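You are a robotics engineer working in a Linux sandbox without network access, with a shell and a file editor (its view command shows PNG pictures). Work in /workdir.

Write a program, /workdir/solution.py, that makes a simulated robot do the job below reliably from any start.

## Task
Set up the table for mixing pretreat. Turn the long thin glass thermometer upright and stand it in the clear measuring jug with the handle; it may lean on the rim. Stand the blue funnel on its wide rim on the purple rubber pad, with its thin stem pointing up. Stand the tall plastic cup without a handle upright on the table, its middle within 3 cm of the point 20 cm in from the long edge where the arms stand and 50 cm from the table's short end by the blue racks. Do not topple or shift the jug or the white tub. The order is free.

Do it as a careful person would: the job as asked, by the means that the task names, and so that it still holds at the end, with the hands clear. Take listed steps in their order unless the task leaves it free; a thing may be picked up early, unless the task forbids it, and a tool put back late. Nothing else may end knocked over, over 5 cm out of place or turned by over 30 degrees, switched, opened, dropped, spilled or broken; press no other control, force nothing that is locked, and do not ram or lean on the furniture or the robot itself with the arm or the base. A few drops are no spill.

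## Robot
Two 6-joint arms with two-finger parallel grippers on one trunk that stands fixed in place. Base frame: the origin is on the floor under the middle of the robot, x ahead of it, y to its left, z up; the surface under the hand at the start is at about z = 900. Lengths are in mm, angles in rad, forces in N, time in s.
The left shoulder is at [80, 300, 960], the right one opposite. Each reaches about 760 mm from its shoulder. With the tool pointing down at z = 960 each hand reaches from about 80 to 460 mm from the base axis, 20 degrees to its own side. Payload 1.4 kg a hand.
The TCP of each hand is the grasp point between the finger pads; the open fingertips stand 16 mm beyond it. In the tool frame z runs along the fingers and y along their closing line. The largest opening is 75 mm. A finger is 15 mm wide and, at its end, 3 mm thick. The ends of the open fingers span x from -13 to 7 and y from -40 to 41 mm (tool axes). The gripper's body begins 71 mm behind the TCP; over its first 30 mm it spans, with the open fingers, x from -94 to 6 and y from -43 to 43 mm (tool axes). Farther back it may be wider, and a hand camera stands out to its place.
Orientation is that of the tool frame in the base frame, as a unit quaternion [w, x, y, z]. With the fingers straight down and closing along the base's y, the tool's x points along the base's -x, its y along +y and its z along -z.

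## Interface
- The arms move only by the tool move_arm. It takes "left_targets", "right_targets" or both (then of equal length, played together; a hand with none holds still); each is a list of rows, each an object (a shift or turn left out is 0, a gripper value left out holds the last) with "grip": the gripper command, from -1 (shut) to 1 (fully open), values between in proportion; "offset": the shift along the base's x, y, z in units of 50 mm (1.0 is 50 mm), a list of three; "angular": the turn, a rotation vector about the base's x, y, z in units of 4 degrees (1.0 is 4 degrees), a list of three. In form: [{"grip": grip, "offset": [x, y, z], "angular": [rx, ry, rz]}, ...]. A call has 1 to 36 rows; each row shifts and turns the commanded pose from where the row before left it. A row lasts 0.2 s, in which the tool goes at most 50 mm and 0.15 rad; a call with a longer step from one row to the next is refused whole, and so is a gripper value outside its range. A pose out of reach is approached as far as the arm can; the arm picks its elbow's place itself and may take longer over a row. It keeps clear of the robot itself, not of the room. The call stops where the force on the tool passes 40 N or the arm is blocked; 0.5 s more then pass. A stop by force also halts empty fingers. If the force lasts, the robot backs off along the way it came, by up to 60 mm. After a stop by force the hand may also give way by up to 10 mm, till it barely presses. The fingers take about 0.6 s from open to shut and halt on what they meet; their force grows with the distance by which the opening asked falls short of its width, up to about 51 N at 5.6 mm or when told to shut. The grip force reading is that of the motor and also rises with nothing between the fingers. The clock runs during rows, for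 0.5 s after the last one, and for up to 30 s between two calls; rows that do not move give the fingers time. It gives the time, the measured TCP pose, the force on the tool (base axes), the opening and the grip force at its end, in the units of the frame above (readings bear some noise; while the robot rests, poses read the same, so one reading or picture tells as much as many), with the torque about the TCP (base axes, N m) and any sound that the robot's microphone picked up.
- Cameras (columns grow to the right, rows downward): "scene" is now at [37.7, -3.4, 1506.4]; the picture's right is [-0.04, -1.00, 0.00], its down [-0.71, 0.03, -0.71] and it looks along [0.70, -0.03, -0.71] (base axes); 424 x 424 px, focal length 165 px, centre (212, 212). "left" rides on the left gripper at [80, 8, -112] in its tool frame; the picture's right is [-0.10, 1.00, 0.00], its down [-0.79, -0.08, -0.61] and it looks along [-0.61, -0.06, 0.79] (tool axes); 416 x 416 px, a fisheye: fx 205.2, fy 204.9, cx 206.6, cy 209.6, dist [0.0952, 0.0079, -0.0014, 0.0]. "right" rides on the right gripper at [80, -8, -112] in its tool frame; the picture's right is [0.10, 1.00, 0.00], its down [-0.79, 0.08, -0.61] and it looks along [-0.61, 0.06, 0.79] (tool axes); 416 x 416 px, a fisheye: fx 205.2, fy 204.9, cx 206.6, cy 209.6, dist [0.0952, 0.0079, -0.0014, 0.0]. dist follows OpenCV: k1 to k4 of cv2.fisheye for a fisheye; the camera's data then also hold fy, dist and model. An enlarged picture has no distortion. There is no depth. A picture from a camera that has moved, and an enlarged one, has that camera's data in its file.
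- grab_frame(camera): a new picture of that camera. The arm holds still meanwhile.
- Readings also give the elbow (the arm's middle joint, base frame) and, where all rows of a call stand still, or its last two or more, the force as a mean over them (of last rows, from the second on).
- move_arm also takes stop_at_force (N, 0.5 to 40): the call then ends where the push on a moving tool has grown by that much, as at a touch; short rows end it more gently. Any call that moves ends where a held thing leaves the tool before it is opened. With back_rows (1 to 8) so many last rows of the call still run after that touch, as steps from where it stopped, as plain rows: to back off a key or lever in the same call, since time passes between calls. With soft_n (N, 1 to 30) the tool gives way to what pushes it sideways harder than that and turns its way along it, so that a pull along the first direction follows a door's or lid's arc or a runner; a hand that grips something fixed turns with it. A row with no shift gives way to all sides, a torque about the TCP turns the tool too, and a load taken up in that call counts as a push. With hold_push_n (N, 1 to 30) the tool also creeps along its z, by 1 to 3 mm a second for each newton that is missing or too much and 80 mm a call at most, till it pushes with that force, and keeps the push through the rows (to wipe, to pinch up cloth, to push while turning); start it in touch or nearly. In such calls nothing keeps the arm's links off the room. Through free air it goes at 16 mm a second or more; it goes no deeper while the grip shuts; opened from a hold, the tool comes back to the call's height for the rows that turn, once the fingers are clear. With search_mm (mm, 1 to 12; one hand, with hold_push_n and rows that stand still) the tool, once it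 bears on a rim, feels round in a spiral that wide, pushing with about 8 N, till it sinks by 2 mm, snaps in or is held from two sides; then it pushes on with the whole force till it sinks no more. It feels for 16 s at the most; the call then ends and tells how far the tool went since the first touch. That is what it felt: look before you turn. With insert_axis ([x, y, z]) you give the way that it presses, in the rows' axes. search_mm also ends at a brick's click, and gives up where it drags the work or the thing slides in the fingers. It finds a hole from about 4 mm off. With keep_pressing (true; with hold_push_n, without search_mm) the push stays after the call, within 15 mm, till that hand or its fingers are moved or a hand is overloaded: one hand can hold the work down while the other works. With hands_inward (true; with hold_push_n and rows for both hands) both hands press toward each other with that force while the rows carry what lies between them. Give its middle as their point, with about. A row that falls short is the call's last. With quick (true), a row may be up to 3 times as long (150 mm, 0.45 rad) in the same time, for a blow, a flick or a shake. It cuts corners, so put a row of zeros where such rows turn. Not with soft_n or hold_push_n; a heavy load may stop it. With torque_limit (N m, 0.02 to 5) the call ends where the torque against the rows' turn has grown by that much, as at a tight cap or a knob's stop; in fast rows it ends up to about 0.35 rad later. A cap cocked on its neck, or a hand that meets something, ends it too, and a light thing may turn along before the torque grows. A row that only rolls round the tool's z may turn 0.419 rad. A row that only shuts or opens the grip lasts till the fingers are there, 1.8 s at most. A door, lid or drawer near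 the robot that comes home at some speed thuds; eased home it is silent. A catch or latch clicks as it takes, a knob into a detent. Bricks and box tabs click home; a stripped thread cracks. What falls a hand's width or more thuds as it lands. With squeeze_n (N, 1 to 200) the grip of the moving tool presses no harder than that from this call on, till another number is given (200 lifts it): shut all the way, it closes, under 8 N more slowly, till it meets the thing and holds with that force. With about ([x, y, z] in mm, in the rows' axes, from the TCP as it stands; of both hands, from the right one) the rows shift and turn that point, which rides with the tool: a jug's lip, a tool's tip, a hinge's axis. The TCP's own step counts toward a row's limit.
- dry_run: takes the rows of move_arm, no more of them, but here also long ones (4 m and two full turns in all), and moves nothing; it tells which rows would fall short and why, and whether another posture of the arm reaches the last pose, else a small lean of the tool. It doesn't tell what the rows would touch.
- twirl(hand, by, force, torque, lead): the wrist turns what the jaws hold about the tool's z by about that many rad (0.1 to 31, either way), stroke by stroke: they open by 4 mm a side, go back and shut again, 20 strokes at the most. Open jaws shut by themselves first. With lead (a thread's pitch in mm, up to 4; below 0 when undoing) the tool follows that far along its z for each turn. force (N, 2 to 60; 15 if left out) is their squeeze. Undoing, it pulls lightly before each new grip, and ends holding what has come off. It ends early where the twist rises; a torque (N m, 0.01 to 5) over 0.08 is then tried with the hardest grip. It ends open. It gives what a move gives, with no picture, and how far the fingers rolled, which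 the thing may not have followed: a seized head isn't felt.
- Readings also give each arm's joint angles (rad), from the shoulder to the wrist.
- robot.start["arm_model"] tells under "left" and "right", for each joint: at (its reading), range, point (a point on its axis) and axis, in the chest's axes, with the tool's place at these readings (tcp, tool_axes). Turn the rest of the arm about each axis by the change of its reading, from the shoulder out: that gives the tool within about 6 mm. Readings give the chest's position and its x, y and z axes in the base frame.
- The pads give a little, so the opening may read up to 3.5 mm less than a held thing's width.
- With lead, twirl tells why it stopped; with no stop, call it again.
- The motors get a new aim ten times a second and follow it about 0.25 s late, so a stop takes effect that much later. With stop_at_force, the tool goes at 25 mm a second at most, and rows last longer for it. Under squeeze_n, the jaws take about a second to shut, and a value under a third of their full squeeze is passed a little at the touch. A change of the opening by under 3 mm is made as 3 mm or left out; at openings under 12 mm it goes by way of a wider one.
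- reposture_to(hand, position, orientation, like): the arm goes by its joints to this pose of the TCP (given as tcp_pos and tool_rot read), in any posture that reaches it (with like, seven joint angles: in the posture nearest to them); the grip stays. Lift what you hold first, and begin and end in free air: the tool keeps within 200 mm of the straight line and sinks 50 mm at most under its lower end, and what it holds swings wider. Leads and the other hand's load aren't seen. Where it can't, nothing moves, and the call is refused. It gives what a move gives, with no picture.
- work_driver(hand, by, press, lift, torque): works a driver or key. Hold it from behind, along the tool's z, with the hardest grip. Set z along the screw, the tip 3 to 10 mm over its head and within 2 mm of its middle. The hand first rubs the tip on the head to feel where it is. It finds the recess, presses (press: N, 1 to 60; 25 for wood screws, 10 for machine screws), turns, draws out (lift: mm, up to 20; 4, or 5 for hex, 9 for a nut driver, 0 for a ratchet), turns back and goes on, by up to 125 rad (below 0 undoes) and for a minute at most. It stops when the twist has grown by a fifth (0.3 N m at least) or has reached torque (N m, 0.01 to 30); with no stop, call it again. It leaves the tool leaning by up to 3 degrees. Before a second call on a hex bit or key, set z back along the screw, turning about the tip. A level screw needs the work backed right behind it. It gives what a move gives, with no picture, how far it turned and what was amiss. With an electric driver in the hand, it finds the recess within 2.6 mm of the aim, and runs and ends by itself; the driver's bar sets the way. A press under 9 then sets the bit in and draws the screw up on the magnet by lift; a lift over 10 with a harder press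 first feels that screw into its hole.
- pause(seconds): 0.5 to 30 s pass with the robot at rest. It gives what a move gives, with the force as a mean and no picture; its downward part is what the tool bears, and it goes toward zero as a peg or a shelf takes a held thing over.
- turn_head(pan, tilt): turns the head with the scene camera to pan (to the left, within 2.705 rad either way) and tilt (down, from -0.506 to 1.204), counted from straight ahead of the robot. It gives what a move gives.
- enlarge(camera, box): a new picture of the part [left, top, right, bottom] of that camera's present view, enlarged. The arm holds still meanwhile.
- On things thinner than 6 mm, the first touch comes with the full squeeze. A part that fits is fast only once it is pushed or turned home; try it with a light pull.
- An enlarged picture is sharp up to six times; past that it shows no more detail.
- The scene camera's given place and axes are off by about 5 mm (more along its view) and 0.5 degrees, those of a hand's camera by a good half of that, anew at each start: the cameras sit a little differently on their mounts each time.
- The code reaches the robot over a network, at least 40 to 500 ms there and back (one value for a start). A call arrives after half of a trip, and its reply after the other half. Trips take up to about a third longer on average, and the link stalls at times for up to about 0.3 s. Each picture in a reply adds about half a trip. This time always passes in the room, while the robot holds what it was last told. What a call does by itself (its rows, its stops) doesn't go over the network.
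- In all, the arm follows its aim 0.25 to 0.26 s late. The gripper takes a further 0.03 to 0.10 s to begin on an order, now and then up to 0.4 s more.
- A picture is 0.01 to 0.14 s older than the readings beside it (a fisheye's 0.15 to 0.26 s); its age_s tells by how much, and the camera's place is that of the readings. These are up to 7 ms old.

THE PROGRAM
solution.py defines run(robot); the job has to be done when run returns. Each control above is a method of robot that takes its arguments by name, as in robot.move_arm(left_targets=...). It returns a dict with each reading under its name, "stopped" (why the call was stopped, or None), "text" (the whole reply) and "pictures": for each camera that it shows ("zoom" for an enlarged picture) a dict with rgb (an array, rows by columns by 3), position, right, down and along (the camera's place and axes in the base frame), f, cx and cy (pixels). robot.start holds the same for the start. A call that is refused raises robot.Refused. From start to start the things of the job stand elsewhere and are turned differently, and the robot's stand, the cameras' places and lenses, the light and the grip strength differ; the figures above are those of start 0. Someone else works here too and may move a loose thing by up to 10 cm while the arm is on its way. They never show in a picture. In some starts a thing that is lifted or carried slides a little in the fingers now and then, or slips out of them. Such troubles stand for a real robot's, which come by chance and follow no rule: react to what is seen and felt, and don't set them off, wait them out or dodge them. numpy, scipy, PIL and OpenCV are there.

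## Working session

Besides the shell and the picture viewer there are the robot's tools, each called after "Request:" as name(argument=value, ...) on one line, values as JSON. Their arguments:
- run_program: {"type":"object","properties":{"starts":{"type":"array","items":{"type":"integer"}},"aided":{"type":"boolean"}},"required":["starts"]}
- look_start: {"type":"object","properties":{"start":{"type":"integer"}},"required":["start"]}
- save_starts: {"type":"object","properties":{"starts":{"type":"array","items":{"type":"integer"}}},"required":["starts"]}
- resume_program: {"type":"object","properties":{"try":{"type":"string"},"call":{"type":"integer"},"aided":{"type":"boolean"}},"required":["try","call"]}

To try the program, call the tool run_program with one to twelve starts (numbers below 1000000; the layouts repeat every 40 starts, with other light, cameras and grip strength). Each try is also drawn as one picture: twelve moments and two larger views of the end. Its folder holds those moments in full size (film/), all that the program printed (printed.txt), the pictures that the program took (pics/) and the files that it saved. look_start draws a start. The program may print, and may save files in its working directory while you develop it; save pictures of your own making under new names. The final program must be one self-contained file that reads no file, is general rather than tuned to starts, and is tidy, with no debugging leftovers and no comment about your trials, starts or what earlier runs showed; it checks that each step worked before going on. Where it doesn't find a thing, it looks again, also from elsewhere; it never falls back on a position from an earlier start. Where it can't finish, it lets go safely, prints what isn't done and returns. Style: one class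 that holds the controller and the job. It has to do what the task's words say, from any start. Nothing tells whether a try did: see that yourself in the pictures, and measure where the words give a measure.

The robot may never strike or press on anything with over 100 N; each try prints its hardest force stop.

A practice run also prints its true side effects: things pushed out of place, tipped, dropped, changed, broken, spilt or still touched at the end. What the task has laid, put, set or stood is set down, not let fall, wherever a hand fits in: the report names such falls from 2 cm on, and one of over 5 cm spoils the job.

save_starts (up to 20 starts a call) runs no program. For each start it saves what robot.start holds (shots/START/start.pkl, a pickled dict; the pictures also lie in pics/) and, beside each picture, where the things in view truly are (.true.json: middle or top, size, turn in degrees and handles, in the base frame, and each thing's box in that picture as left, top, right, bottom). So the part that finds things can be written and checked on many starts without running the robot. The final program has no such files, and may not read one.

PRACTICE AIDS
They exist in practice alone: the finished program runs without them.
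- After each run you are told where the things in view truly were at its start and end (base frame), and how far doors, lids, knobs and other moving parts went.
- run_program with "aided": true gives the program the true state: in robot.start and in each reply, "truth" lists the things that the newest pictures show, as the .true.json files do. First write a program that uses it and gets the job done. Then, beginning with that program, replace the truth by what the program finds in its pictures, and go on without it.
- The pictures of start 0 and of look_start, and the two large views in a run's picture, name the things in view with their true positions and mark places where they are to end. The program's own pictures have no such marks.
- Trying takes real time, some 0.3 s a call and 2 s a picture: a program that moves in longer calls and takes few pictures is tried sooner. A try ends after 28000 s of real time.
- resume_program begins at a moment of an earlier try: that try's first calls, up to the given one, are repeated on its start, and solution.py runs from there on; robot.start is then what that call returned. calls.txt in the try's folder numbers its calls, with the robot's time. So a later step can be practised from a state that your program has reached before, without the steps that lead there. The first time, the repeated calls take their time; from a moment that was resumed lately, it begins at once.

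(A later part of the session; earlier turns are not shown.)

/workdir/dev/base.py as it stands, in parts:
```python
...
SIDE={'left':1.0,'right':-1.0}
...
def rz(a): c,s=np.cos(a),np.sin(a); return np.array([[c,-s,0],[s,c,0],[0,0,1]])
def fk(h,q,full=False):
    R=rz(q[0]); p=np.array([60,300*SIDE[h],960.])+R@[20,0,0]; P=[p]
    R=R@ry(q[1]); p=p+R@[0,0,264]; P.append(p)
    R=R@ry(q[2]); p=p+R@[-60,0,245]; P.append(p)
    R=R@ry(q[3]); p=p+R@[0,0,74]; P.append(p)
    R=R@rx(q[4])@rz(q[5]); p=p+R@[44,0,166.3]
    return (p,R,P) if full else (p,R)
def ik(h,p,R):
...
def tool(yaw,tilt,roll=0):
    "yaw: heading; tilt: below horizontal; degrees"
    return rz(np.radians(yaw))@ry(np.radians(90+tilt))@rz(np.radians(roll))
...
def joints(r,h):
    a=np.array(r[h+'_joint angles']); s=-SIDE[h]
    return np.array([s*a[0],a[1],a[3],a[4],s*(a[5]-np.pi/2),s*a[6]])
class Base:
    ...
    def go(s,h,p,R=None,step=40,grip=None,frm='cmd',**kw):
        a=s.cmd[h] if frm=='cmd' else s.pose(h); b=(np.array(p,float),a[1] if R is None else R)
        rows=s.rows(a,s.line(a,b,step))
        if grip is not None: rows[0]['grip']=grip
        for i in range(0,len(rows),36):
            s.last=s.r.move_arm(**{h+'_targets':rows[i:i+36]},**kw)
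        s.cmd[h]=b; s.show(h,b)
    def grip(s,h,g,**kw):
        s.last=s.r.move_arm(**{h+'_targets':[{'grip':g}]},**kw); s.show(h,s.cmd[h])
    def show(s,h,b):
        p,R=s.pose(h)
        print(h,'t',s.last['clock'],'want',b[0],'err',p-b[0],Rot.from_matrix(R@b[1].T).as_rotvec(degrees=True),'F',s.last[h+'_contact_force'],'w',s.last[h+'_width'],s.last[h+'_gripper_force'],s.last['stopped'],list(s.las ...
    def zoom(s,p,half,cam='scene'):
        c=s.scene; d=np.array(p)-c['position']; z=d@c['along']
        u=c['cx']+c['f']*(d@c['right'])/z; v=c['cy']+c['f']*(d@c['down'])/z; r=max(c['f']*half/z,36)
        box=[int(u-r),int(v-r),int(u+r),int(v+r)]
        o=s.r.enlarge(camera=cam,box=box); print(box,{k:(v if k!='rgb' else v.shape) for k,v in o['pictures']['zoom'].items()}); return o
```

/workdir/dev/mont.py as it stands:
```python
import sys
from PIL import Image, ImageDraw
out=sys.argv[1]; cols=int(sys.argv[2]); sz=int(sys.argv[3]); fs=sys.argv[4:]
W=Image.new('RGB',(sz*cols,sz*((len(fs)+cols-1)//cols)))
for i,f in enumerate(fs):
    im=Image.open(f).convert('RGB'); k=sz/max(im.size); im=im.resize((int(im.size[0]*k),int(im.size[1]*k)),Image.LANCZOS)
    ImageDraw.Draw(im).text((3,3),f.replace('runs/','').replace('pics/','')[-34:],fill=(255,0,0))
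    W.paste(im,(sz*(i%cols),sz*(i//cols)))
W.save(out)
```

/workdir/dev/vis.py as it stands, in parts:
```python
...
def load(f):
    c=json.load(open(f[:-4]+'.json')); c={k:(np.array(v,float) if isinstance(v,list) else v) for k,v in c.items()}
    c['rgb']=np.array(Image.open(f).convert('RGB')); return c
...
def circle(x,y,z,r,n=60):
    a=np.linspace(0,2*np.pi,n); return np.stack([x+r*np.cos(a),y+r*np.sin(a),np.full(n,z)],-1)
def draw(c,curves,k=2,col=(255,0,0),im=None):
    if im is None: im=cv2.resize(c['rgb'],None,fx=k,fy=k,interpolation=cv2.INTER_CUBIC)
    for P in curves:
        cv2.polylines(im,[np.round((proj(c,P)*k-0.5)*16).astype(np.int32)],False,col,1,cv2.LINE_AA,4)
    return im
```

View /workdir/m.png

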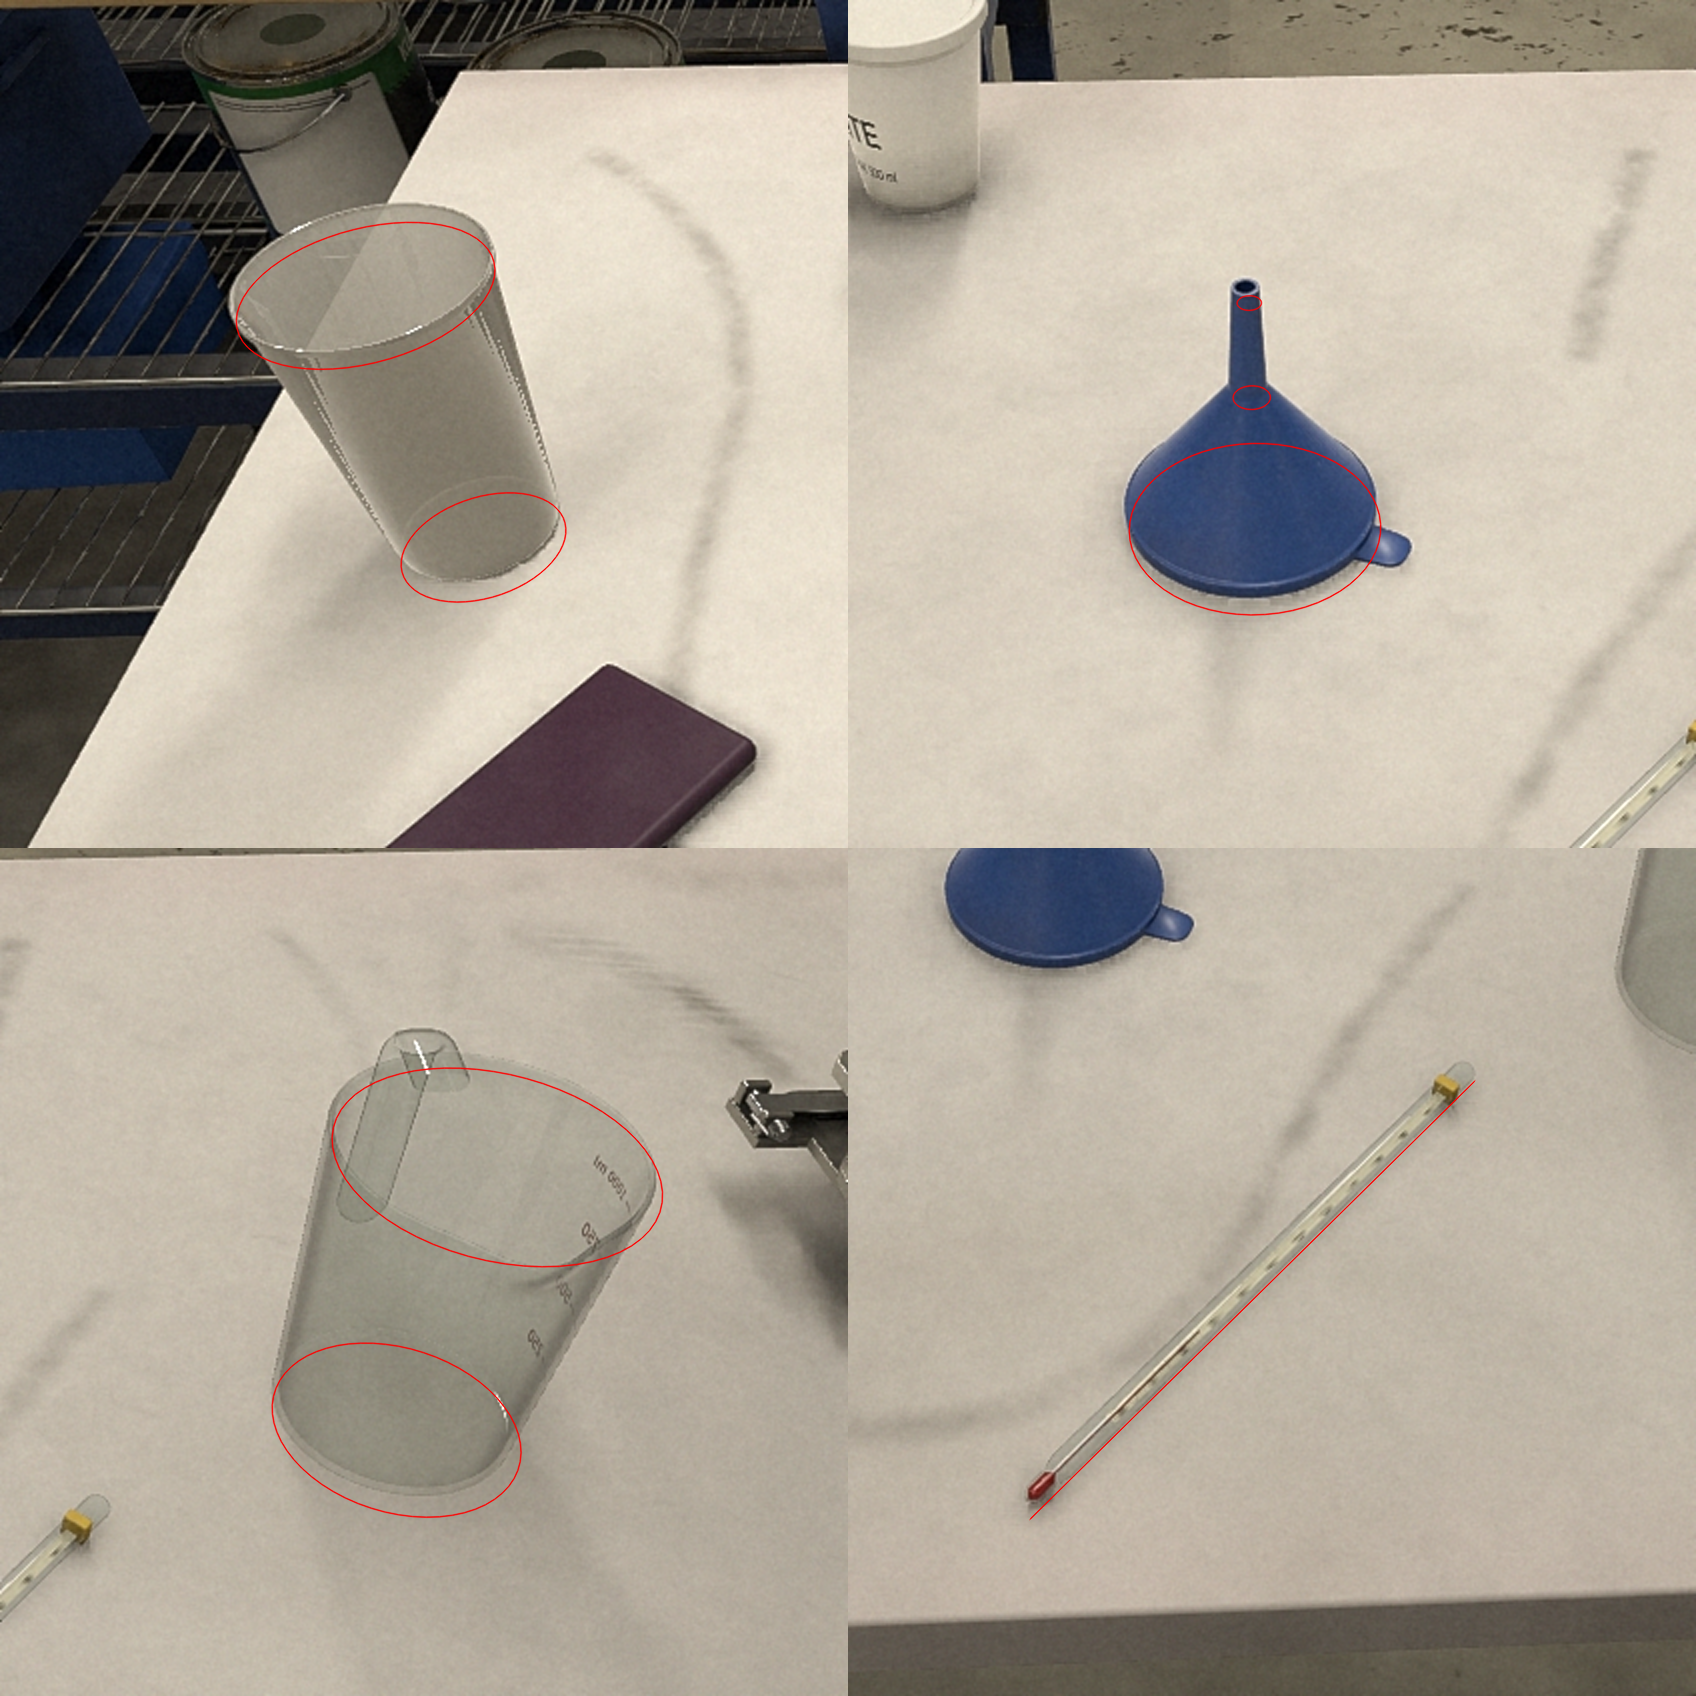

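```bash
cd /workdir; cat >> dev/base.py <<'E'
    def goj(s,h,p,R,speed=1.0,grip=None,**kw):
        q0=ik(h,*s.cmd[h]); q1=ik(h,np.array(p,float),R)
        if q0 is None: q0=joints(s.last,h)
        assert q1 is not None, 'no ik'
        n=1
        while True:
            path=[fk(h,q0+(q1-q0)*k/n) for k in range(1,n+1)]
            rows=s.rows(s.cmd[h],path)
            if max(max(np.linalg.norm(r['offset']),np.linalg.norm(r['angular'])/2.1) for r in rows)<0.95*speed: break
            n+=1
        if grip is not None: rows[0]['grip']=grip
        for i in range(0,len(rows),36):
            s.last=s.r.move_arm(**{h+'_targets':rows[i:i+36]},**kw)
        s.cmd[h]=path[-1]; s.show(h,path[-1])
    def truth(s,cam='scene'):
        o=s.r.grab_frame(camera=cam)
        if cam=='scene': s.scene=o['pictures']['scene']
        T={t['name']:t for t in o['truth']}
        for n in s.watch:
            if n in T: print('   ',n,T[n]['centre'],T[n]['yaw'],T[n]['tilt'],T[n]['foot_top_z'])
        return T
    watch=[]
    def park(s):
        for h in SIDE:
            p,R=s.cmd[h]
            if p[2]<1000: s.go(h,[p[0],p[1],1020])
        for h in SIDE:
            y=70*SIDE[h]
            s.goj(h,np.array([60,300*SIDE[h],1130])+rz(np.radians(y))@[300,0,0],tool(y,45))
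    def snap(s,h):
        o=s.r.grab_frame(camera=h); s.log.append((h,dict(s.last,truth=None),o['pictures'][h],o.get('truth')))
    def save(s): pickle.dump(s.log,open('log.pkl','wb'))
E
sed -i "s/; print(box,{k:(v if k!='rgb' else v.shape) for k,v in o\['pictures'\]\['zoom'\].items()}); return o/; return o/" dev/base.py
cat dev/base.py > solution.py; cat >> solution.py <<'E'
def run(robot):
    b=Base(robot); b.park(); T=b.truth()
    b.zoom([600,0,900],550)
    h='left'
    p=np.array([480,60,1100.]); los=p-b.scene['position']; los/=np.linalg.norm(los)
    z=np.cross(los,[0,0,1]); z/=np.linalg.norm(z)
    b.goj(h,[400,250,1150],tool(0,20))
    for x in (los,np.cross(los,z)*np.sign(-np.cross(los,z)[2])):
        R=np.array([x,np.cross(z,x),z]).T
        b.goj(h,p,R,grip=1); b.log.append(('z',dict(b.last,truth=None),b.zoom(p-z*60,120)['pictures']['zoom'],None))
        b.log.append(('z',dict(b.last,truth=None),b.zoom(p-z*200,200)['pictures']['zoom'],None))
        b.grip(h,-1); b.log.append(('z',dict(b.last,truth=None),b.zoom(p-z*60,120)['pictures']['zoom'],None))
    b.grip(h,1)
    for (p,y,t,r) in [([400,250,1150],0,20,0),([400,250,1100],0,45,0),([450,250,1020],0,70,0),([430,150,1000],-20,90,0),([430,150,1000],-20,90,60),([430,150,1000],-20,90,-60),([500,150,1060],-20,45,0),([550,100,1040],-22,20,0),([750,150,1100],-12,15,0),([550,330,1030],5,20,0)]:
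        b.goj(h,p,tool(y,t,r)); b.snap(h)
        b.log.append(('z',dict(b.last,truth=None),b.zoom(p,100)['pictures']['zoom'],None))
    b.save()
E
```

```text
(no output)
```

Request:
run_program(starts=[0], aided=true)

```text
start 0: the program crashed; ended at 36 s after 25 calls; force stops 0; side effects: none; picture: runs/005_start0/film.png
truly, at the start (base frame, mm): lab thermometer middle [449.0, -94.0, 905.0], turned -45.0 degrees; measuring jug middle [621.0, -336.0, 972.0], turned -3.0 degrees; funnel middle [686.0, -15.0, 962.0], turned -116.0 degrees; rubber pad middle [500.0, 301.0, 906.0], turned 146.0 degrees; plastic cup middle [677.0, 376.0, 970.0], turned -126.0 degrees; white table far end top [680.0, -20.0, 900.0], turned 0.0 degrees; white ink tub middle [963.0, 170.0, 954.0], turned -148.0 degrees; sleeve hoop middle [427.0, -604.0, 989.0], turned -16.0 degrees; sleeve hoop middle [443.0, -610.0, 974.0], turned 0.0 degrees; bar clamp middle [322.0, -804.0, 791.0], turned 0.0 degrees; sleeve platen middle [473.0, -809.0, 941.0], turned 0.0 degrees
truly, at the end (base frame, mm): lab thermometer middle [449.0, -94.0, 905.0], turned -45.0 degrees; measuring jug middle [621.0, -336.0, 972.0], turned -3.0 degrees; funnel middle [686.0, -15.0, 962.0], turned -116.0 degrees; rubber pad middle [500.0, 301.0, 906.0], turned 146.0 degrees; plastic cup middle [677.0, 376.0, 970.0], turned -126.0 degrees; white table far end top [680.0, -20.0, 900.0], turned 0.0 degrees; white ink tub middle [963.0, 170.0, 954.0], turned -148.0 degrees; sleeve hoop middle [427.0, -604.0, 989.0], turned -16.0 degrees; bar clamp middle [322.0, -804.0, 791.0], turned 0.0 degrees; sleeve hoop middle [443.0, -610.0, 974.0], turned 0.0 degrees; sleeve platen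 middle [473.0, -809.0, 941.0], turned 0.0 degrees; clamp jaw middle [259.0, -804.0, 774.0], slid to 0.5 (shut 0.0, open -105.0)
truly, parts that move: clamp jaw slides from 0 (shut) to -105 (open) mm: 0.5 at the start, 0.5 to 0.5 on the way, 0.5 at the end
left t 3.0 want [ 162.61  581.91 1130.  ] err [ 1.59 -0.71 -1.1 ] [-0.44  0.31 -0.36] F [0.6, 3.2, 3.4] w 75.0 0.1 None []
right t 6.2 want [ 162.61 -581.91 1130.  ] err [-0.31  0.81 -0.3 ] [0.22 0.52 0.53] F [1.5, 1.0, -1.0] w 75.0 0.0 None []
left t 10.3 want [ 400.  250. 1150.] err [-0.8  0.6 -1.1] [ 0.1   0.36 -0.35] F [2.5, -0.3, 4.2] w 75.0 0.0 None []
left t 14.1 want [ 480.   60. 1100.] err [-0.7 -0.8  5.3] [-0.31 -0.2   0.22] F [-0.3, -0.8, 2.3] w 75.0 0.1 None []
left t 16.7 want [ 480.   60. 1100.] err [-1.2 -0.9  4.1] [-0.15 -0.45 -0.09] F [-0.1, -0.2, 0.7] w 0.0 39.1 None []
left t 20.6 want [ 480.   60. 1100.] err [-1.9 -1.3  2.6] [ 0.2  -0.75  0.33] F [-5.3, 0.1, -1.0] w 74.7 0.0 None []
left t 23.2 want [ 480.   60. 1100.] err [-1.5 -0.2  2.5] [ 0.26 -0.71 -0.  ] F [-3.7, 1.0, 0.1] w 0.0 39.6 None []
left t 25.4 want [ 480.   60. 1100.] err [-1.5 -0.1  2.5] [ 0.26 -0.71 -0.  ] F [-2.2, 0.4, 0.0] w 75.0 0.2 None []
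left t 28.7 want [ 400.  250. 1150.] err [ 1.9 -0.6  3. ] [-0.51 -0.3  -0.08] F [-0.8, 1.7, -0.5] w 75.0 0.1 None []
left t 31.6 want [ 400.  250. 1100.] err [-0.9  0.3  0.2] [ 0.34 -0.18 -0.23] F [-5.1, 0.9, -5.2] w 75.0 0.1 None []
left t 34.6 want [ 450.  250. 1020.] err [-1.2 -0.2  0.9] [ 0.23 -0.39  0.04] F [-8.4, 0.6, -4.8] w 75.0 0.2 None []
Traceback (most recent call last):
  File "solution.py", line 111, in run
    b.goj(h,p,tool(y,t,r)); b.snap(h)
    ~~~~~^^^^^^^^^^^^^^^^^
  File "solution.py", line 68, in goj
    assert q1 is not None, 'no ik'
           ^^^^^^^^^^^^^^
AssertionError: no ik
```

```bash
cd /workdir; cat > dev/reach.py <<'E'
from base import *
for t in (90,80,70,60,45,30,20,10,0,-15):
    o=f'{t:3d}: '
    for z in (916,960,1000,1050,1100,1150,1200,1250,1300,1350):
        r=[x for x in range(100,800,2) if ik('left',np.array([60+x,300,z]),tool(0,t)) is not None]
        o+=f'{z}:{r[0]}-{r[-1]} ' if r else f'{z}:------- '
    print(o)
E
cd dev; python3 reach.py; cd ..; sed -i 's/\[430,150,1000\],-20,90/[430,150,990],-20,80/g' solution.py
```

```text
 90: 916:100-442 960:100-406 1000:100-354 1050:------- 1100:------- 1150:------- 1200:------- 1250:------- 1300:------- 1350:------- 
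 80: 916:100-494 960:100-468 1000:100-434 1050:146-360 1100:------- 1150:------- 1200:------- 1250:------- 1300:------- 1350:------- 
 70: 916:100-538 960:100-516 1000:100-492 1050:102-448 1100:186-364 1150:------- 1200:------- 1250:------- 1300:------- 1350:------- 
 60: 916:100-582 960:100-564 1000:100-540 1050:100-506 1100:122-460 1150:212-368 1200:------- 1250:------- 1300:------- 1350:------- 
 45: 916:100-650 960:100-634 1000:100-614 1050:100-584 1100:100-546 1150:104-494 1200:168-426 1250:------- 1300:------- 1350:------- 
 30: 916:172-708 960:146-696 1000:124-682 1050:124-658 1100:124-626 1150:124-586 1200:124-534 1250:124-462 1300:234-336 1350:------- 
 20: 916:262-740 960:192-732 1000:168-720 1050:142-700 1100:142-674 1150:142-640 1200:142-596 1250:142-538 1300:142-458 1350:260-274 
 10: 916:324-762 960:226-758 1000:210-748 1050:176-734 1100:158-712 1150:158-684 1200:158-650 1250:158-602 1300:158-540 1350:158-450 
  0: 916:434-776 960:334-774 1000:238-768 1050:216-758 1100:180-742 1150:168-720 1200:168-690 1250:168-652 1300:168-604 1350:168-538 
-15: 916:608-774 960:570-778 1000:510-778 1050:312-774 1100:228-764 1150:194-750 1200:174-730 1250:174-702 1300:174-668 1350:174-622 
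```

Request:
run_program(starts=[0], aided=true)

```text
start 0: the program crashed; ended at 54 s after 40 calls; force stops 0; side effects: none; picture: runs/006_start0/film.png
truly, at the start (base frame, mm): lab thermometer middle [449.0, -94.0, 905.0], turned -45.0 degrees; measuring jug middle [621.0, -336.0, 972.0], turned -3.0 degrees; funnel middle [686.0, -15.0, 962.0], turned -116.0 degrees; rubber pad middle [500.0, 301.0, 906.0], turned 146.0 degrees; plastic cup middle [677.0, 376.0, 970.0], turned -126.0 degrees; white table far end top [680.0, -20.0, 900.0], turned 0.0 degrees; white ink tub middle [963.0, 170.0, 954.0], turned -148.0 degrees; sleeve hoop middle [427.0, -604.0, 989.0], turned -16.0 degrees; sleeve hoop middle [443.0, -610.0, 974.0], turned 0.0 degrees; bar clamp middle [322.0, -804.0, 791.0], turned 0.0 degrees; sleeve platen middle [473.0, -809.0, 941.0], turned 0.0 degrees
truly, at the end (base frame, mm): lab thermometer middle [449.0, -94.0, 905.0], turned -45.0 degrees; measuring jug middle [621.0, -336.0, 972.0], turned -3.0 degrees; funnel middle [631.0, 4.0, 962.0], turned -117.0 degrees; rubber pad middle [500.0, 301.0, 906.0], turned 146.0 degrees; plastic cup middle [677.0, 376.0, 970.0], turned -126.0 degrees; white ink tub middle [963.0, 170.0, 954.0], turned -148.0 degrees; sleeve hoop middle [427.0, -604.0, 989.0], turned -16.0 degrees; bar clamp middle [322.0, -804.0, 791.0], turned 0.0 degrees; sleeve hoop middle [443.0, -610.0, 974.0], turned 0.0 degrees; sleeve platen middle [473.0, -809.0, 941.0], turned 0.0 degrees; lid middle [963.0, 170.0, 1006.0], turned -148.0 degrees; clamp jaw middle [259.0, -804.0, 774.0], slid to 0.5 (shut 0.0, open -105.0)
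truly, parts that move: clamp jaw slides from 0 (shut) to -105 (open) mm: 0.5 at the start, 0.5 to 0.5 on the way, 0.5 at the end
left t 2.9 want [ 162.61  581.91 1130.  ] err [ 1.29 -0.01 -0.6 ] [-0.33  0.08 -0.27] F [2.3, 2.9, 4.0] w 75.0 0.1 None []
right t 6.0 want [ 162.61 -581.91 1130.  ] err [-0.71  0.91 -1.2 ] [0.29 0.55 0.35] F [1.2, 0.5, -0.6] w 75.0 0.0 None []
left t 10.1 want [ 400.  250. 1150.] err [-0.6  0.5 -1.9] [ 0.23  0.62 -0.12] F [0.4, 1.6, -0.8] w 75.0 0.0 None []
left t 13.8 want [ 480.   60. 1100.] err [-1.4 -1.2  4.2] [-0.27  0.09 -0.06] F [-0.6, 0.0, 2.3] w 75.0 0.1 None []
left t 16.4 want [ 480.   60. 1100.] err [-0.6 -0.9  4.5] [-0.27 -0.53  0.05] F [-0.5, -0.4, 0.8] w 0.0 38.4 None []
left t 20.3 want [ 480.   60. 1100.] err [-1.9 -0.2  3.4] [-0.12 -0.41  0.2 ] F [-2.3, 0.1, 2.0] w 74.7 0.0 None []
left t 22.9 want [ 480.   60. 1100.] err [-2.  -0.5  2.1] [-0.1  -0.3  -0.06] F [-3.7, 0.0, -0.1] w 0.0 39.5 None []
left t 25.0 want [ 480.   60. 1100.] err [-1.9 -0.4  2.1] [-0.1  -0.3  -0.06] F [-2.7, 0.1, -0.7] w 75.0 0.1 None []
left t 28.3 want [ 400.  250. 1150.] err [ 2.6 -0.2  3.3] [-0.64 -0.46  0.11] F [2.7, 0.6, 2.6] w 75.0 0.1 None []
left t 31.1 want [ 400.  250. 1100.] err [-0.8  0.  -0.2] [ 0.26 -0.13 -0.02] F [-4.1, -0.2, -5.7] w 75.0 0.1 None []
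left t 33.9 want [ 450.  250. 1020.] err [-0.3 -0.8  1. ] [ 0.32 -0.51  0.17] F [-1.8, -0.5, -0.5] w 75.0 0.1 None []
left t 36.6 want [430. 150. 990.] err [-0.4  2.1  2.2] [ 0.2  -0.64  0.6 ] F [-6.0, 2.1, -3.0] w 75.0 0.0 None []
left t 40.2 want [430. 150. 990.] err [ 0.7  1.  -4.3] [-0.09  0.79  0.31] F [-1.9, 1.6, -1.2] w 75.0 0.1 None []
left t 45.5 want [430. 150. 990.] err [ 0.3  0.2 -4.2] [ 0.43  0.59 -0.46] F [0.0, -1.0, -1.1] w 75.0 0.1 None []
left t 49.5 want [ 500.  150. 1060.] err [ 0.7  2.7 -3.6] [0.03 0.66 0.65] F [-1.1, -0.1, -1.6] w 75.0 0.1 None []
left t 52.3 want [ 550.  100. 1040.] err [ 2.1  1.3 -2.7] [ 0.34  0.61 -0.23] F [6.5, -1.4, 1.9] w 75.0 0.0 None []
Traceback (most recent call last):
  File "solution.py", line 111, in run
    b.goj(h,p,tool(y,t,r)); b.snap(h)
    ~~~~~^^^^^^^^^^^^^^^^^
  File "solution.py", line 68, in goj
    assert q1 is not None, 'no ik'
           ^^^^^^^^^^^^^^
AssertionError: no ik
```

```bash
cd /workdir/runs/006_start0/pics; ls *.png | tr '\n' ' '; cat > /workdir/dev/t2.py <<'E'
from vis import *; from base import *
import glob
d='/workdir/runs/006_start0/pics/'
fs=sorted(glob.glob(d+'*zoom.png'))[1:7]
p=np.array([480,60,1100.]); los=p-[37.7,-3.4,1506.4]; los/=np.linalg.norm(los); z=np.cross(los,[0,0,1]); z/=np.linalg.norm(z)
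o=[]
for i,f in enumerate(fs):
    x=(los,np.cross(los,z)*np.sign(-np.cross(los,z)[2]))[i//3]; R=np.array([x,np.cross(z,x),z]).T
    c=load(f); P=p+[-1.5,-.5,3]
    C=[]
    if i<3:
        for y in (-37.5,0,37.5): C.append(np.array([[0,y,16],[0,y,-71]]))
        for zz in (16,0,-20,-40,-71): C.append(np.array([[0,-60,zz],[0,60,zz]]))
    else:
        for xx in (7,-13,-44,-94): C.append(np.array([[xx,0,16],[xx,0,-71]]))
        for zz in (16,0,-20,-40,-71,-112,-166): C.append(np.array([[-94,0,zz],[80,0,zz]]))
    o.append(draw(c,[P+k@R.T for k in C],k=1.4))
Image.fromarray(np.vstack([np.hstack(o[:3]),np.hstack(o[3:])])).save('/workdir/m.png')
E
cd /workdir/dev; python3 t2.py
```

```text
000_left.png 000_right.png 000_scene.png 004_scene.png 005_zoom.png 009_zoom.png 010_zoom.png 012_zoom.png 015_zoom.png 016_zoom.png 018_zoom.png 022_left.png 023_zoom.png 025_left.png 026_zoom.png 029_left.png 030_zoom.png 032_left.png 033_zoom.png 036_left.png 037_zoom.png 040_left.png 041_zoom.png 043_left.png 044_zoom.png 047_left.png 048_zoom.png 
```

View /workdir/m.png

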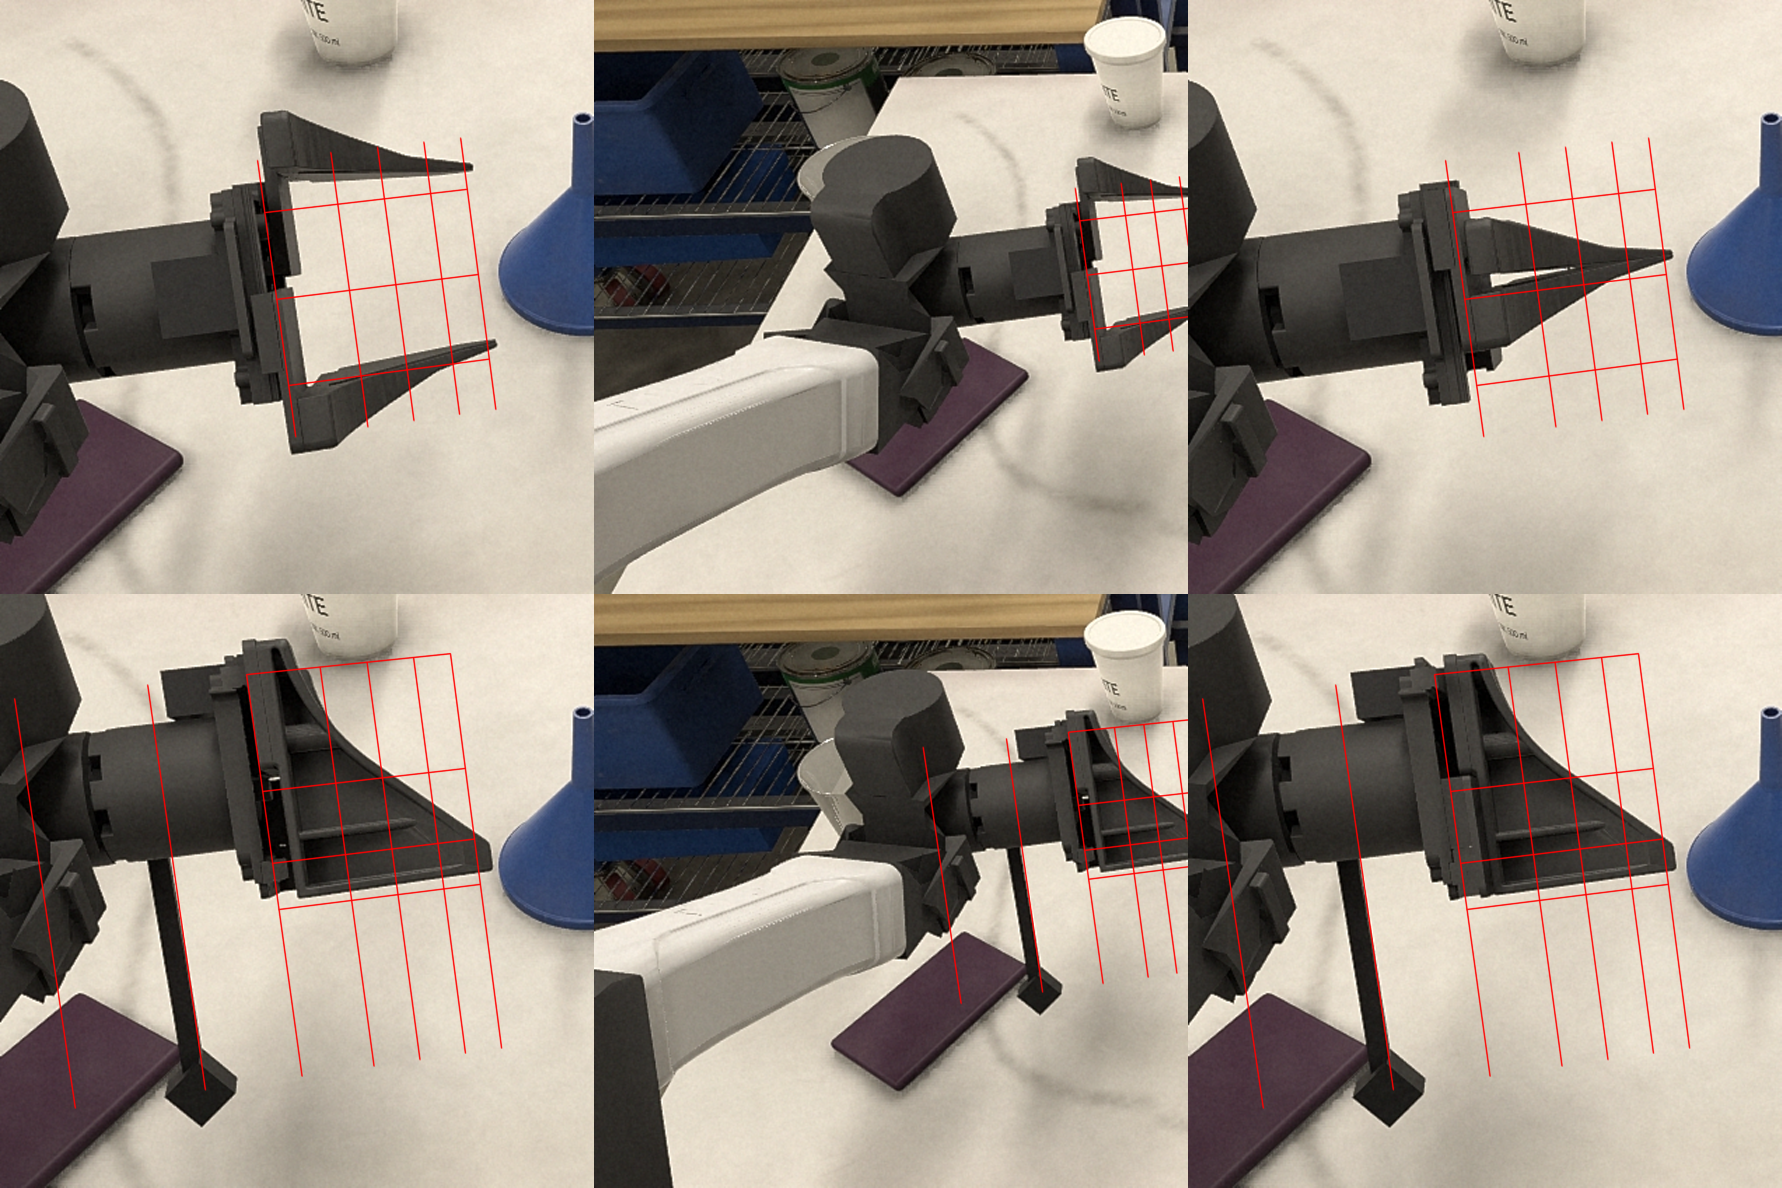

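```bash
cat > /workdir/dev/t3.py <<'E'
from vis import *; from base import *
import glob
d='/workdir/runs/006_start0/pics/'
fs=sorted(glob.glob(d+'*left.png'))[1:]
o=[]
def seg(a,b): return np.linspace(a,b,30)
u=np.array([1,-1,0])*.7071
pad=[np.array([500,301,912])+rz(np.radians(146))@[a*75,b*42.5,0] for a,b in ((1,1),(1,-1),(-1,-1),(-1,1),(1,1))]
for i,f in enumerate(fs):
    c=load(f)
    C=[circle(677,376,1040,48),circle(677,376,900,33.5),circle(635,13,900,57.5),circle(635,13,1025,5),circle(606,-335,1045,60),circle(606,-335,900,50),seg(np.array([449,-94,905])-150*u,np.array([449,-94,905])+150*u),seg([300,500,900],[300,-900,900]),seg([300,500,900],[1060,500,900]),seg([1060,-900,900],[1060,500,900])]+[seg(pad[k],pad[k+1]) for k in range(4)]
    o.append(draw(c,C,k=1.1))
Image.fromarray(np.vstack([np.hstack(o[:4]),np.hstack(o[4:8])])).save('/workdir/m.png')
E
cd /workdir/dev; python3 t3.py
```

```text
(no output)
```

View /workdir/m.png

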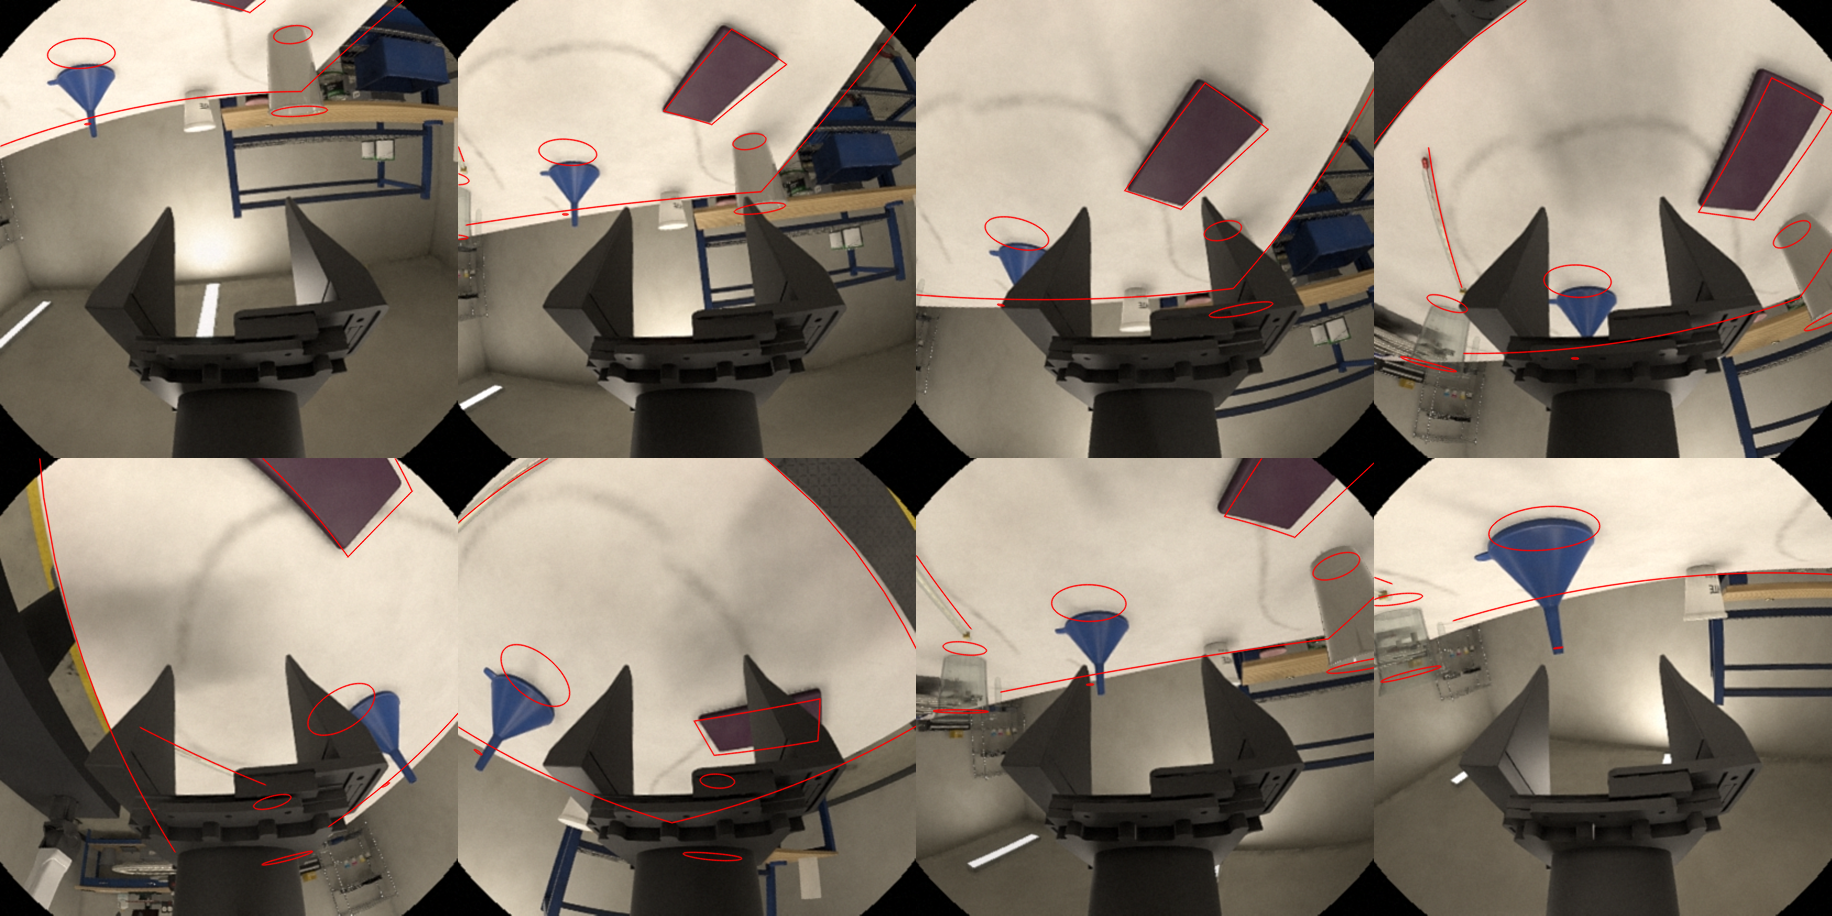

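```bash
cd /workdir; cat dev/base.py > solution.py; cat >> solution.py <<'E'
def run(robot):
    b=Base(robot); b.watch=['plastic cup']; b.park(); T=b.truth()
    h='left'
    def plan(T):
        c=np.array(T['plastic cup']['centre']); d=c[:2]-[60,300]; y=np.degrees(np.arctan2(d[1],d[0])); u=np.append(d/np.linalg.norm(d),0)
        return np.array([c[0],c[1],988.]),u,tool(y,10)
    c,u,R=plan(T)
    b.goj(h,c-u*250+[0,0,130],R); b.go(h,c-u*130,R); T=b.truth(); b.snap(h)
    c,u,R=plan(T)
    b.go(h,c-u*80,R); T=b.truth(); b.snap(h)
    c,u,R=plan(T)
    for d in (50,42,36,31):
        b.go(h,c-u*d,R,step=6); T=b.truth()
    b.snap(h); b.zoom(c,120)
    b.grip(h,-1,squeeze_n=8); b.truth(); b.snap(h)
    b.go(h,c-u*50+[0,0,20],step=6); b.truth()
    b.go(h,c-u*150+[0,0,30],step=15); b.truth(); b.snap(h)
    for k in range(3):
        b.last=robot.pause(seconds=5); b.show(h,b.cmd[h]); b.truth()
    b.go(h,c-u*150+[0,0,0],step=6); b.truth()
    b.grip(h,1); b.truth()
    b.go(h,c-u*220+[0,0,0],step=15); b.truth()
    b.save()
E
```

```text
(no output)
```

Request:
run_program(starts=[22], aided=true)

```text
start 22: the program ran to its end; ended at 68 s after 42 calls; force stops 0; side effects: none; picture: runs/007_start22/film.png
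truly, at the start (base frame, mm): lab thermometer middle [477.0, -67.0, 905.0], turned -118.0 degrees; measuring jug middle [547.0, -429.0, 972.0], turned -144.0 degrees; funnel middle [802.0, -131.0, 962.0], turned 79.0 degrees; rubber pad middle [477.0, 209.0, 906.0], turned -57.0 degrees; plastic cup middle [827.0, 170.0, 970.0], turned 42.0 degrees; white table far end top [780.0, -220.0, 900.0], turned 0.0 degrees; white ink tub middle [977.0, 41.0, 954.0], turned 60.0 degrees
truly, at the end (base frame, mm): lab thermometer middle [477.0, -67.0, 905.0], turned -118.0 degrees; measuring jug middle [547.0, -429.0, 972.0], turned -144.0 degrees; funnel middle [802.0, -131.0, 962.0], turned 79.0 degrees; rubber pad middle [472.0, 208.0, 906.0], turned -56.0 degrees; plastic cup middle [847.0, 163.0, 970.0], turned 72.0 degrees; white table far end top [780.0, -220.0, 900.0], turned 0.0 degrees; white ink tub middle [977.0, 41.0, 954.0], turned 60.0 degrees; lid middle [977.0, 41.0, 1006.0], turned 60.0 degrees
[-13.6, 2.1, -0.4] w 74.9 0.0 None []
    plastic cup [827.0, 170.0, 970.0] 42.0 0 [900.0, 1040.0]
left t 21.4 want [777.7  178.36 988.  ] err [-1.7  -0.66  6.5 ] [-0.07 -0.47  0.02] F [-9.2, 1.2, -0.6] w 74.9 0.1 None []
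    plastic cup [827.0, 170.0, 970.0] 42.0 0 [900.0, 1040.0]
left t 23.2 want [785.59 177.02 988.  ] err [-1.29 -0.72  7.6 ] [-0.08 -0.63  0.02] F [-16.0, 2.7, -1.0] w 74.9 0.2 None []
    plastic cup [827.0, 170.0, 970.0] 42.0 0 [900.0, 1040.0]
left t 25.2 want [791.51 176.02 988.  ] err [-1.61 -0.62  7.4 ] [-0.07 -0.47  0.02] F [-17.6, 3.0, -1.1] w 74.9 0.0 None []
    plastic cup [827.0, 170.0, 970.0] 42.0 0 [900.0, 1040.0]
left t 27.1 want [796.44 175.18 988.  ] err [-0.24 -1.18 10.5 ] [-0.09 -0.8   0.01] F [-0.5, -0.5, 1.8] w 74.9 0.1 None []
    plastic cup [827.0, 169.0, 970.0] 42.0 0 [900.0, 1040.0]
left t 34.4 want [796.44 175.18 988.  ] err [-0.94 -0.98  2.7 ] [-0.05 -0.23  0.01] F [8.7, -2.0, 0.8] w 0.0 0.1 None []
    plastic cup [847.0, 163.0, 970.0] 72.0 0 [900.0, 1040.0]
left t 37.4 want [ 777.7   178.36 1008.  ] err [  0.9   -0.96 -15.1 ] [ 0.23  1.06 -0.01] F [0.2, 0.0, -1.7] w 0.0 0.0 None []
    plastic cup [847.0, 163.0, 970.0] 72.0 0 [900.0, 1040.0]
left t 40.2 want [ 679.11  195.07 1018.  ] err [ 1.99 -0.37 -6.9 ] [ 0.2   0.81 -0.  ] F [8.7, -1.8, -0.2] w 0.0 0.1 None []
    plastic cup [847.0, 163.0, 970.0] 72.0 0 [900.0, 1040.0]
left t 47.2 want [ 679.11  195.07 1018.  ] err [ 1.09 -0.17 -7.5 ] [ 0.2   0.81 -0.  ] F [5.3, -0.4, 0.6] w 0.0 0.2 None []
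    plastic cup [847.0, 163.0, 970.0] 72.0 0 [900.0, 1040.0]
left t 53.6 want [ 679.11  195.07 1018.  ] err [ 0.89 -0.07 -7.4 ] [ 0.2   0.81 -0.  ] F [4.2, -0.5, -1.0] w 0.0 0.1 None []
    plastic cup [847.0, 163.0, 970.0] 72.0 0 [900.0, 1040.0]
left t 60.0 want [ 679.11  195.07 1018.  ] err [ 0.79  0.03 -7.3 ] [ 0.2   0.81 -0.  ] F [4.9, -1.6, -0.1] w 0.0 0.1 None []
    plastic cup [847.0, 163.0, 970.0] 72.0 0 [900.0, 1040.0]
left t 62.5 want [679.11 195.07 988.  ] err [-0.41 -0.07  7.9 ] [-0.07 -0.47  0.02] F [1.7, -0.9, 2.6] w 0.0 0.1 None []
    plastic cup [847.0, 163.0, 970.0] 72.0 0 [900.0, 1040.0]
left t 64.4 want [679.11 195.07 988.  ] err [-0.41 -0.07  7.5 ] [-0.07 -0.47  0.02] F [-1.3, -0.1, 1.6] w 74.5 0.1 None []
    plastic cup [847.0, 163.0, 970.0] 72.0 0 [900.0, 1040.0]
left t 66.8 want [610.09 206.76 988.  ] err [ 1.01 -0.66 -4.5 ] [ 0.19  0.65 -0.  ] F [6.2, -1.4, -0.5] w 74.5 0.1 None []
    plastic cup [847.0, 163.0, 970.0] 72.0 0 [900.0, 1040.0]
```

```bash
cd /workdir; head -14 runs/007_start22/printed.txt; cd runs/007_start22/pics; ls *.png | tr '\n' ' '; python3 ../../../dev/mont.py /workdir/m.png 3 600 $(ls *_left.png | tail -5) *zoom.png
```

```text
left t 1.5 want [ 304.   300.2 1020. ] err [-2.2 -0.2 -1.8] [0.12 0.23 0.  ] F [-2.2, -0.7, -3.6] w 74.9 0.1 None []
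right t 3.2 want [ 306.6 -300.3 1020. ] err [-1.6  1.  -1. ] [-0.    0.34 -0.  ] F [-2.6, -0.9, -3.7] w 74.9 0.1 None []
left t 6.3 want [ 162.61  581.91 1130.  ] err [-0.81 -0.81 -3.4 ] [-0.71  0.58  0.18] F [0.8, -2.4, -3.1] w 74.9 0.0 None []
right t 9.3 want [ 162.61 -581.91 1130.  ] err [-2.31  0.51 -1.5 ] [ 0.33  0.23 -0.24] F [1.8, -1.6, 4.0] w 74.9 0.1 None []
    plastic cup [827.0, 170.0, 970.0] 42.0 0 [900.0, 1040.0]
left t 14.0 want [ 580.52  211.78 1118.  ] err [-1.82 -0.68  5.1 ] [ 0.04  0.09 -0.23] F [3.4, 0.1, 2.6] w 74.9 0.2 None []
left t 15.9 want [698.83 191.72 988.  ] err [-2.63 -1.72  2.5 ] [ 0.12  0.82 -0.07] F [-9.1, 0.7, 0.9] w 74.9 0.1 None []
    plastic cup [827.0, 170.0, 970.0] 42.0 0 [900.0, 1040.0]
left t 18.3 want [748.12 183.37 988.  ] err [-1.32 -1.07  8.3 ] [-0.07 -0.47  0.02] F [-13.6, 2.1, -0.4] w 74.9 0.0 None []
    plastic cup [827.0, 170.0, 970.0] 42.0 0 [900.0, 1040.0]
left t 21.4 want [777.7  178.36 988.  ] err [-1.7  -0.66  6.5 ] [-0.07 -0.47  0.02] F [-9.2, 1.2, -0.6] w 74.9 0.1 None []
    plastic cup [827.0, 170.0, 970.0] 42.0 0 [900.0, 1040.0]
left t 23.2 want [785.59 177.02 988.  ] err [-1.29 -0.72  7.6 ] [-0.08 -0.63  0.02] F [-16.0, 2.7, -1.0] w 74.9 0.2 None []
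    plastic cup [827.0, 170.0, 970.0] 42.0 0 [900.0, 1040.0]
000_left.png 000_right.png 000_scene.png 006_scene.png 010_scene.png 011_left.png 013_scene.png 014_left.png 016_scene.png 018_scene.png 020_scene.png 022_scene.png 023_left.png 024_zoom.png 027_scene.png 028_left.png 030_scene.png 032_scene.png 033_left.png 036_scene.png 039_scene.png 042_scene.png 044_scene.png 046_scene.png 048_scene.png 
```

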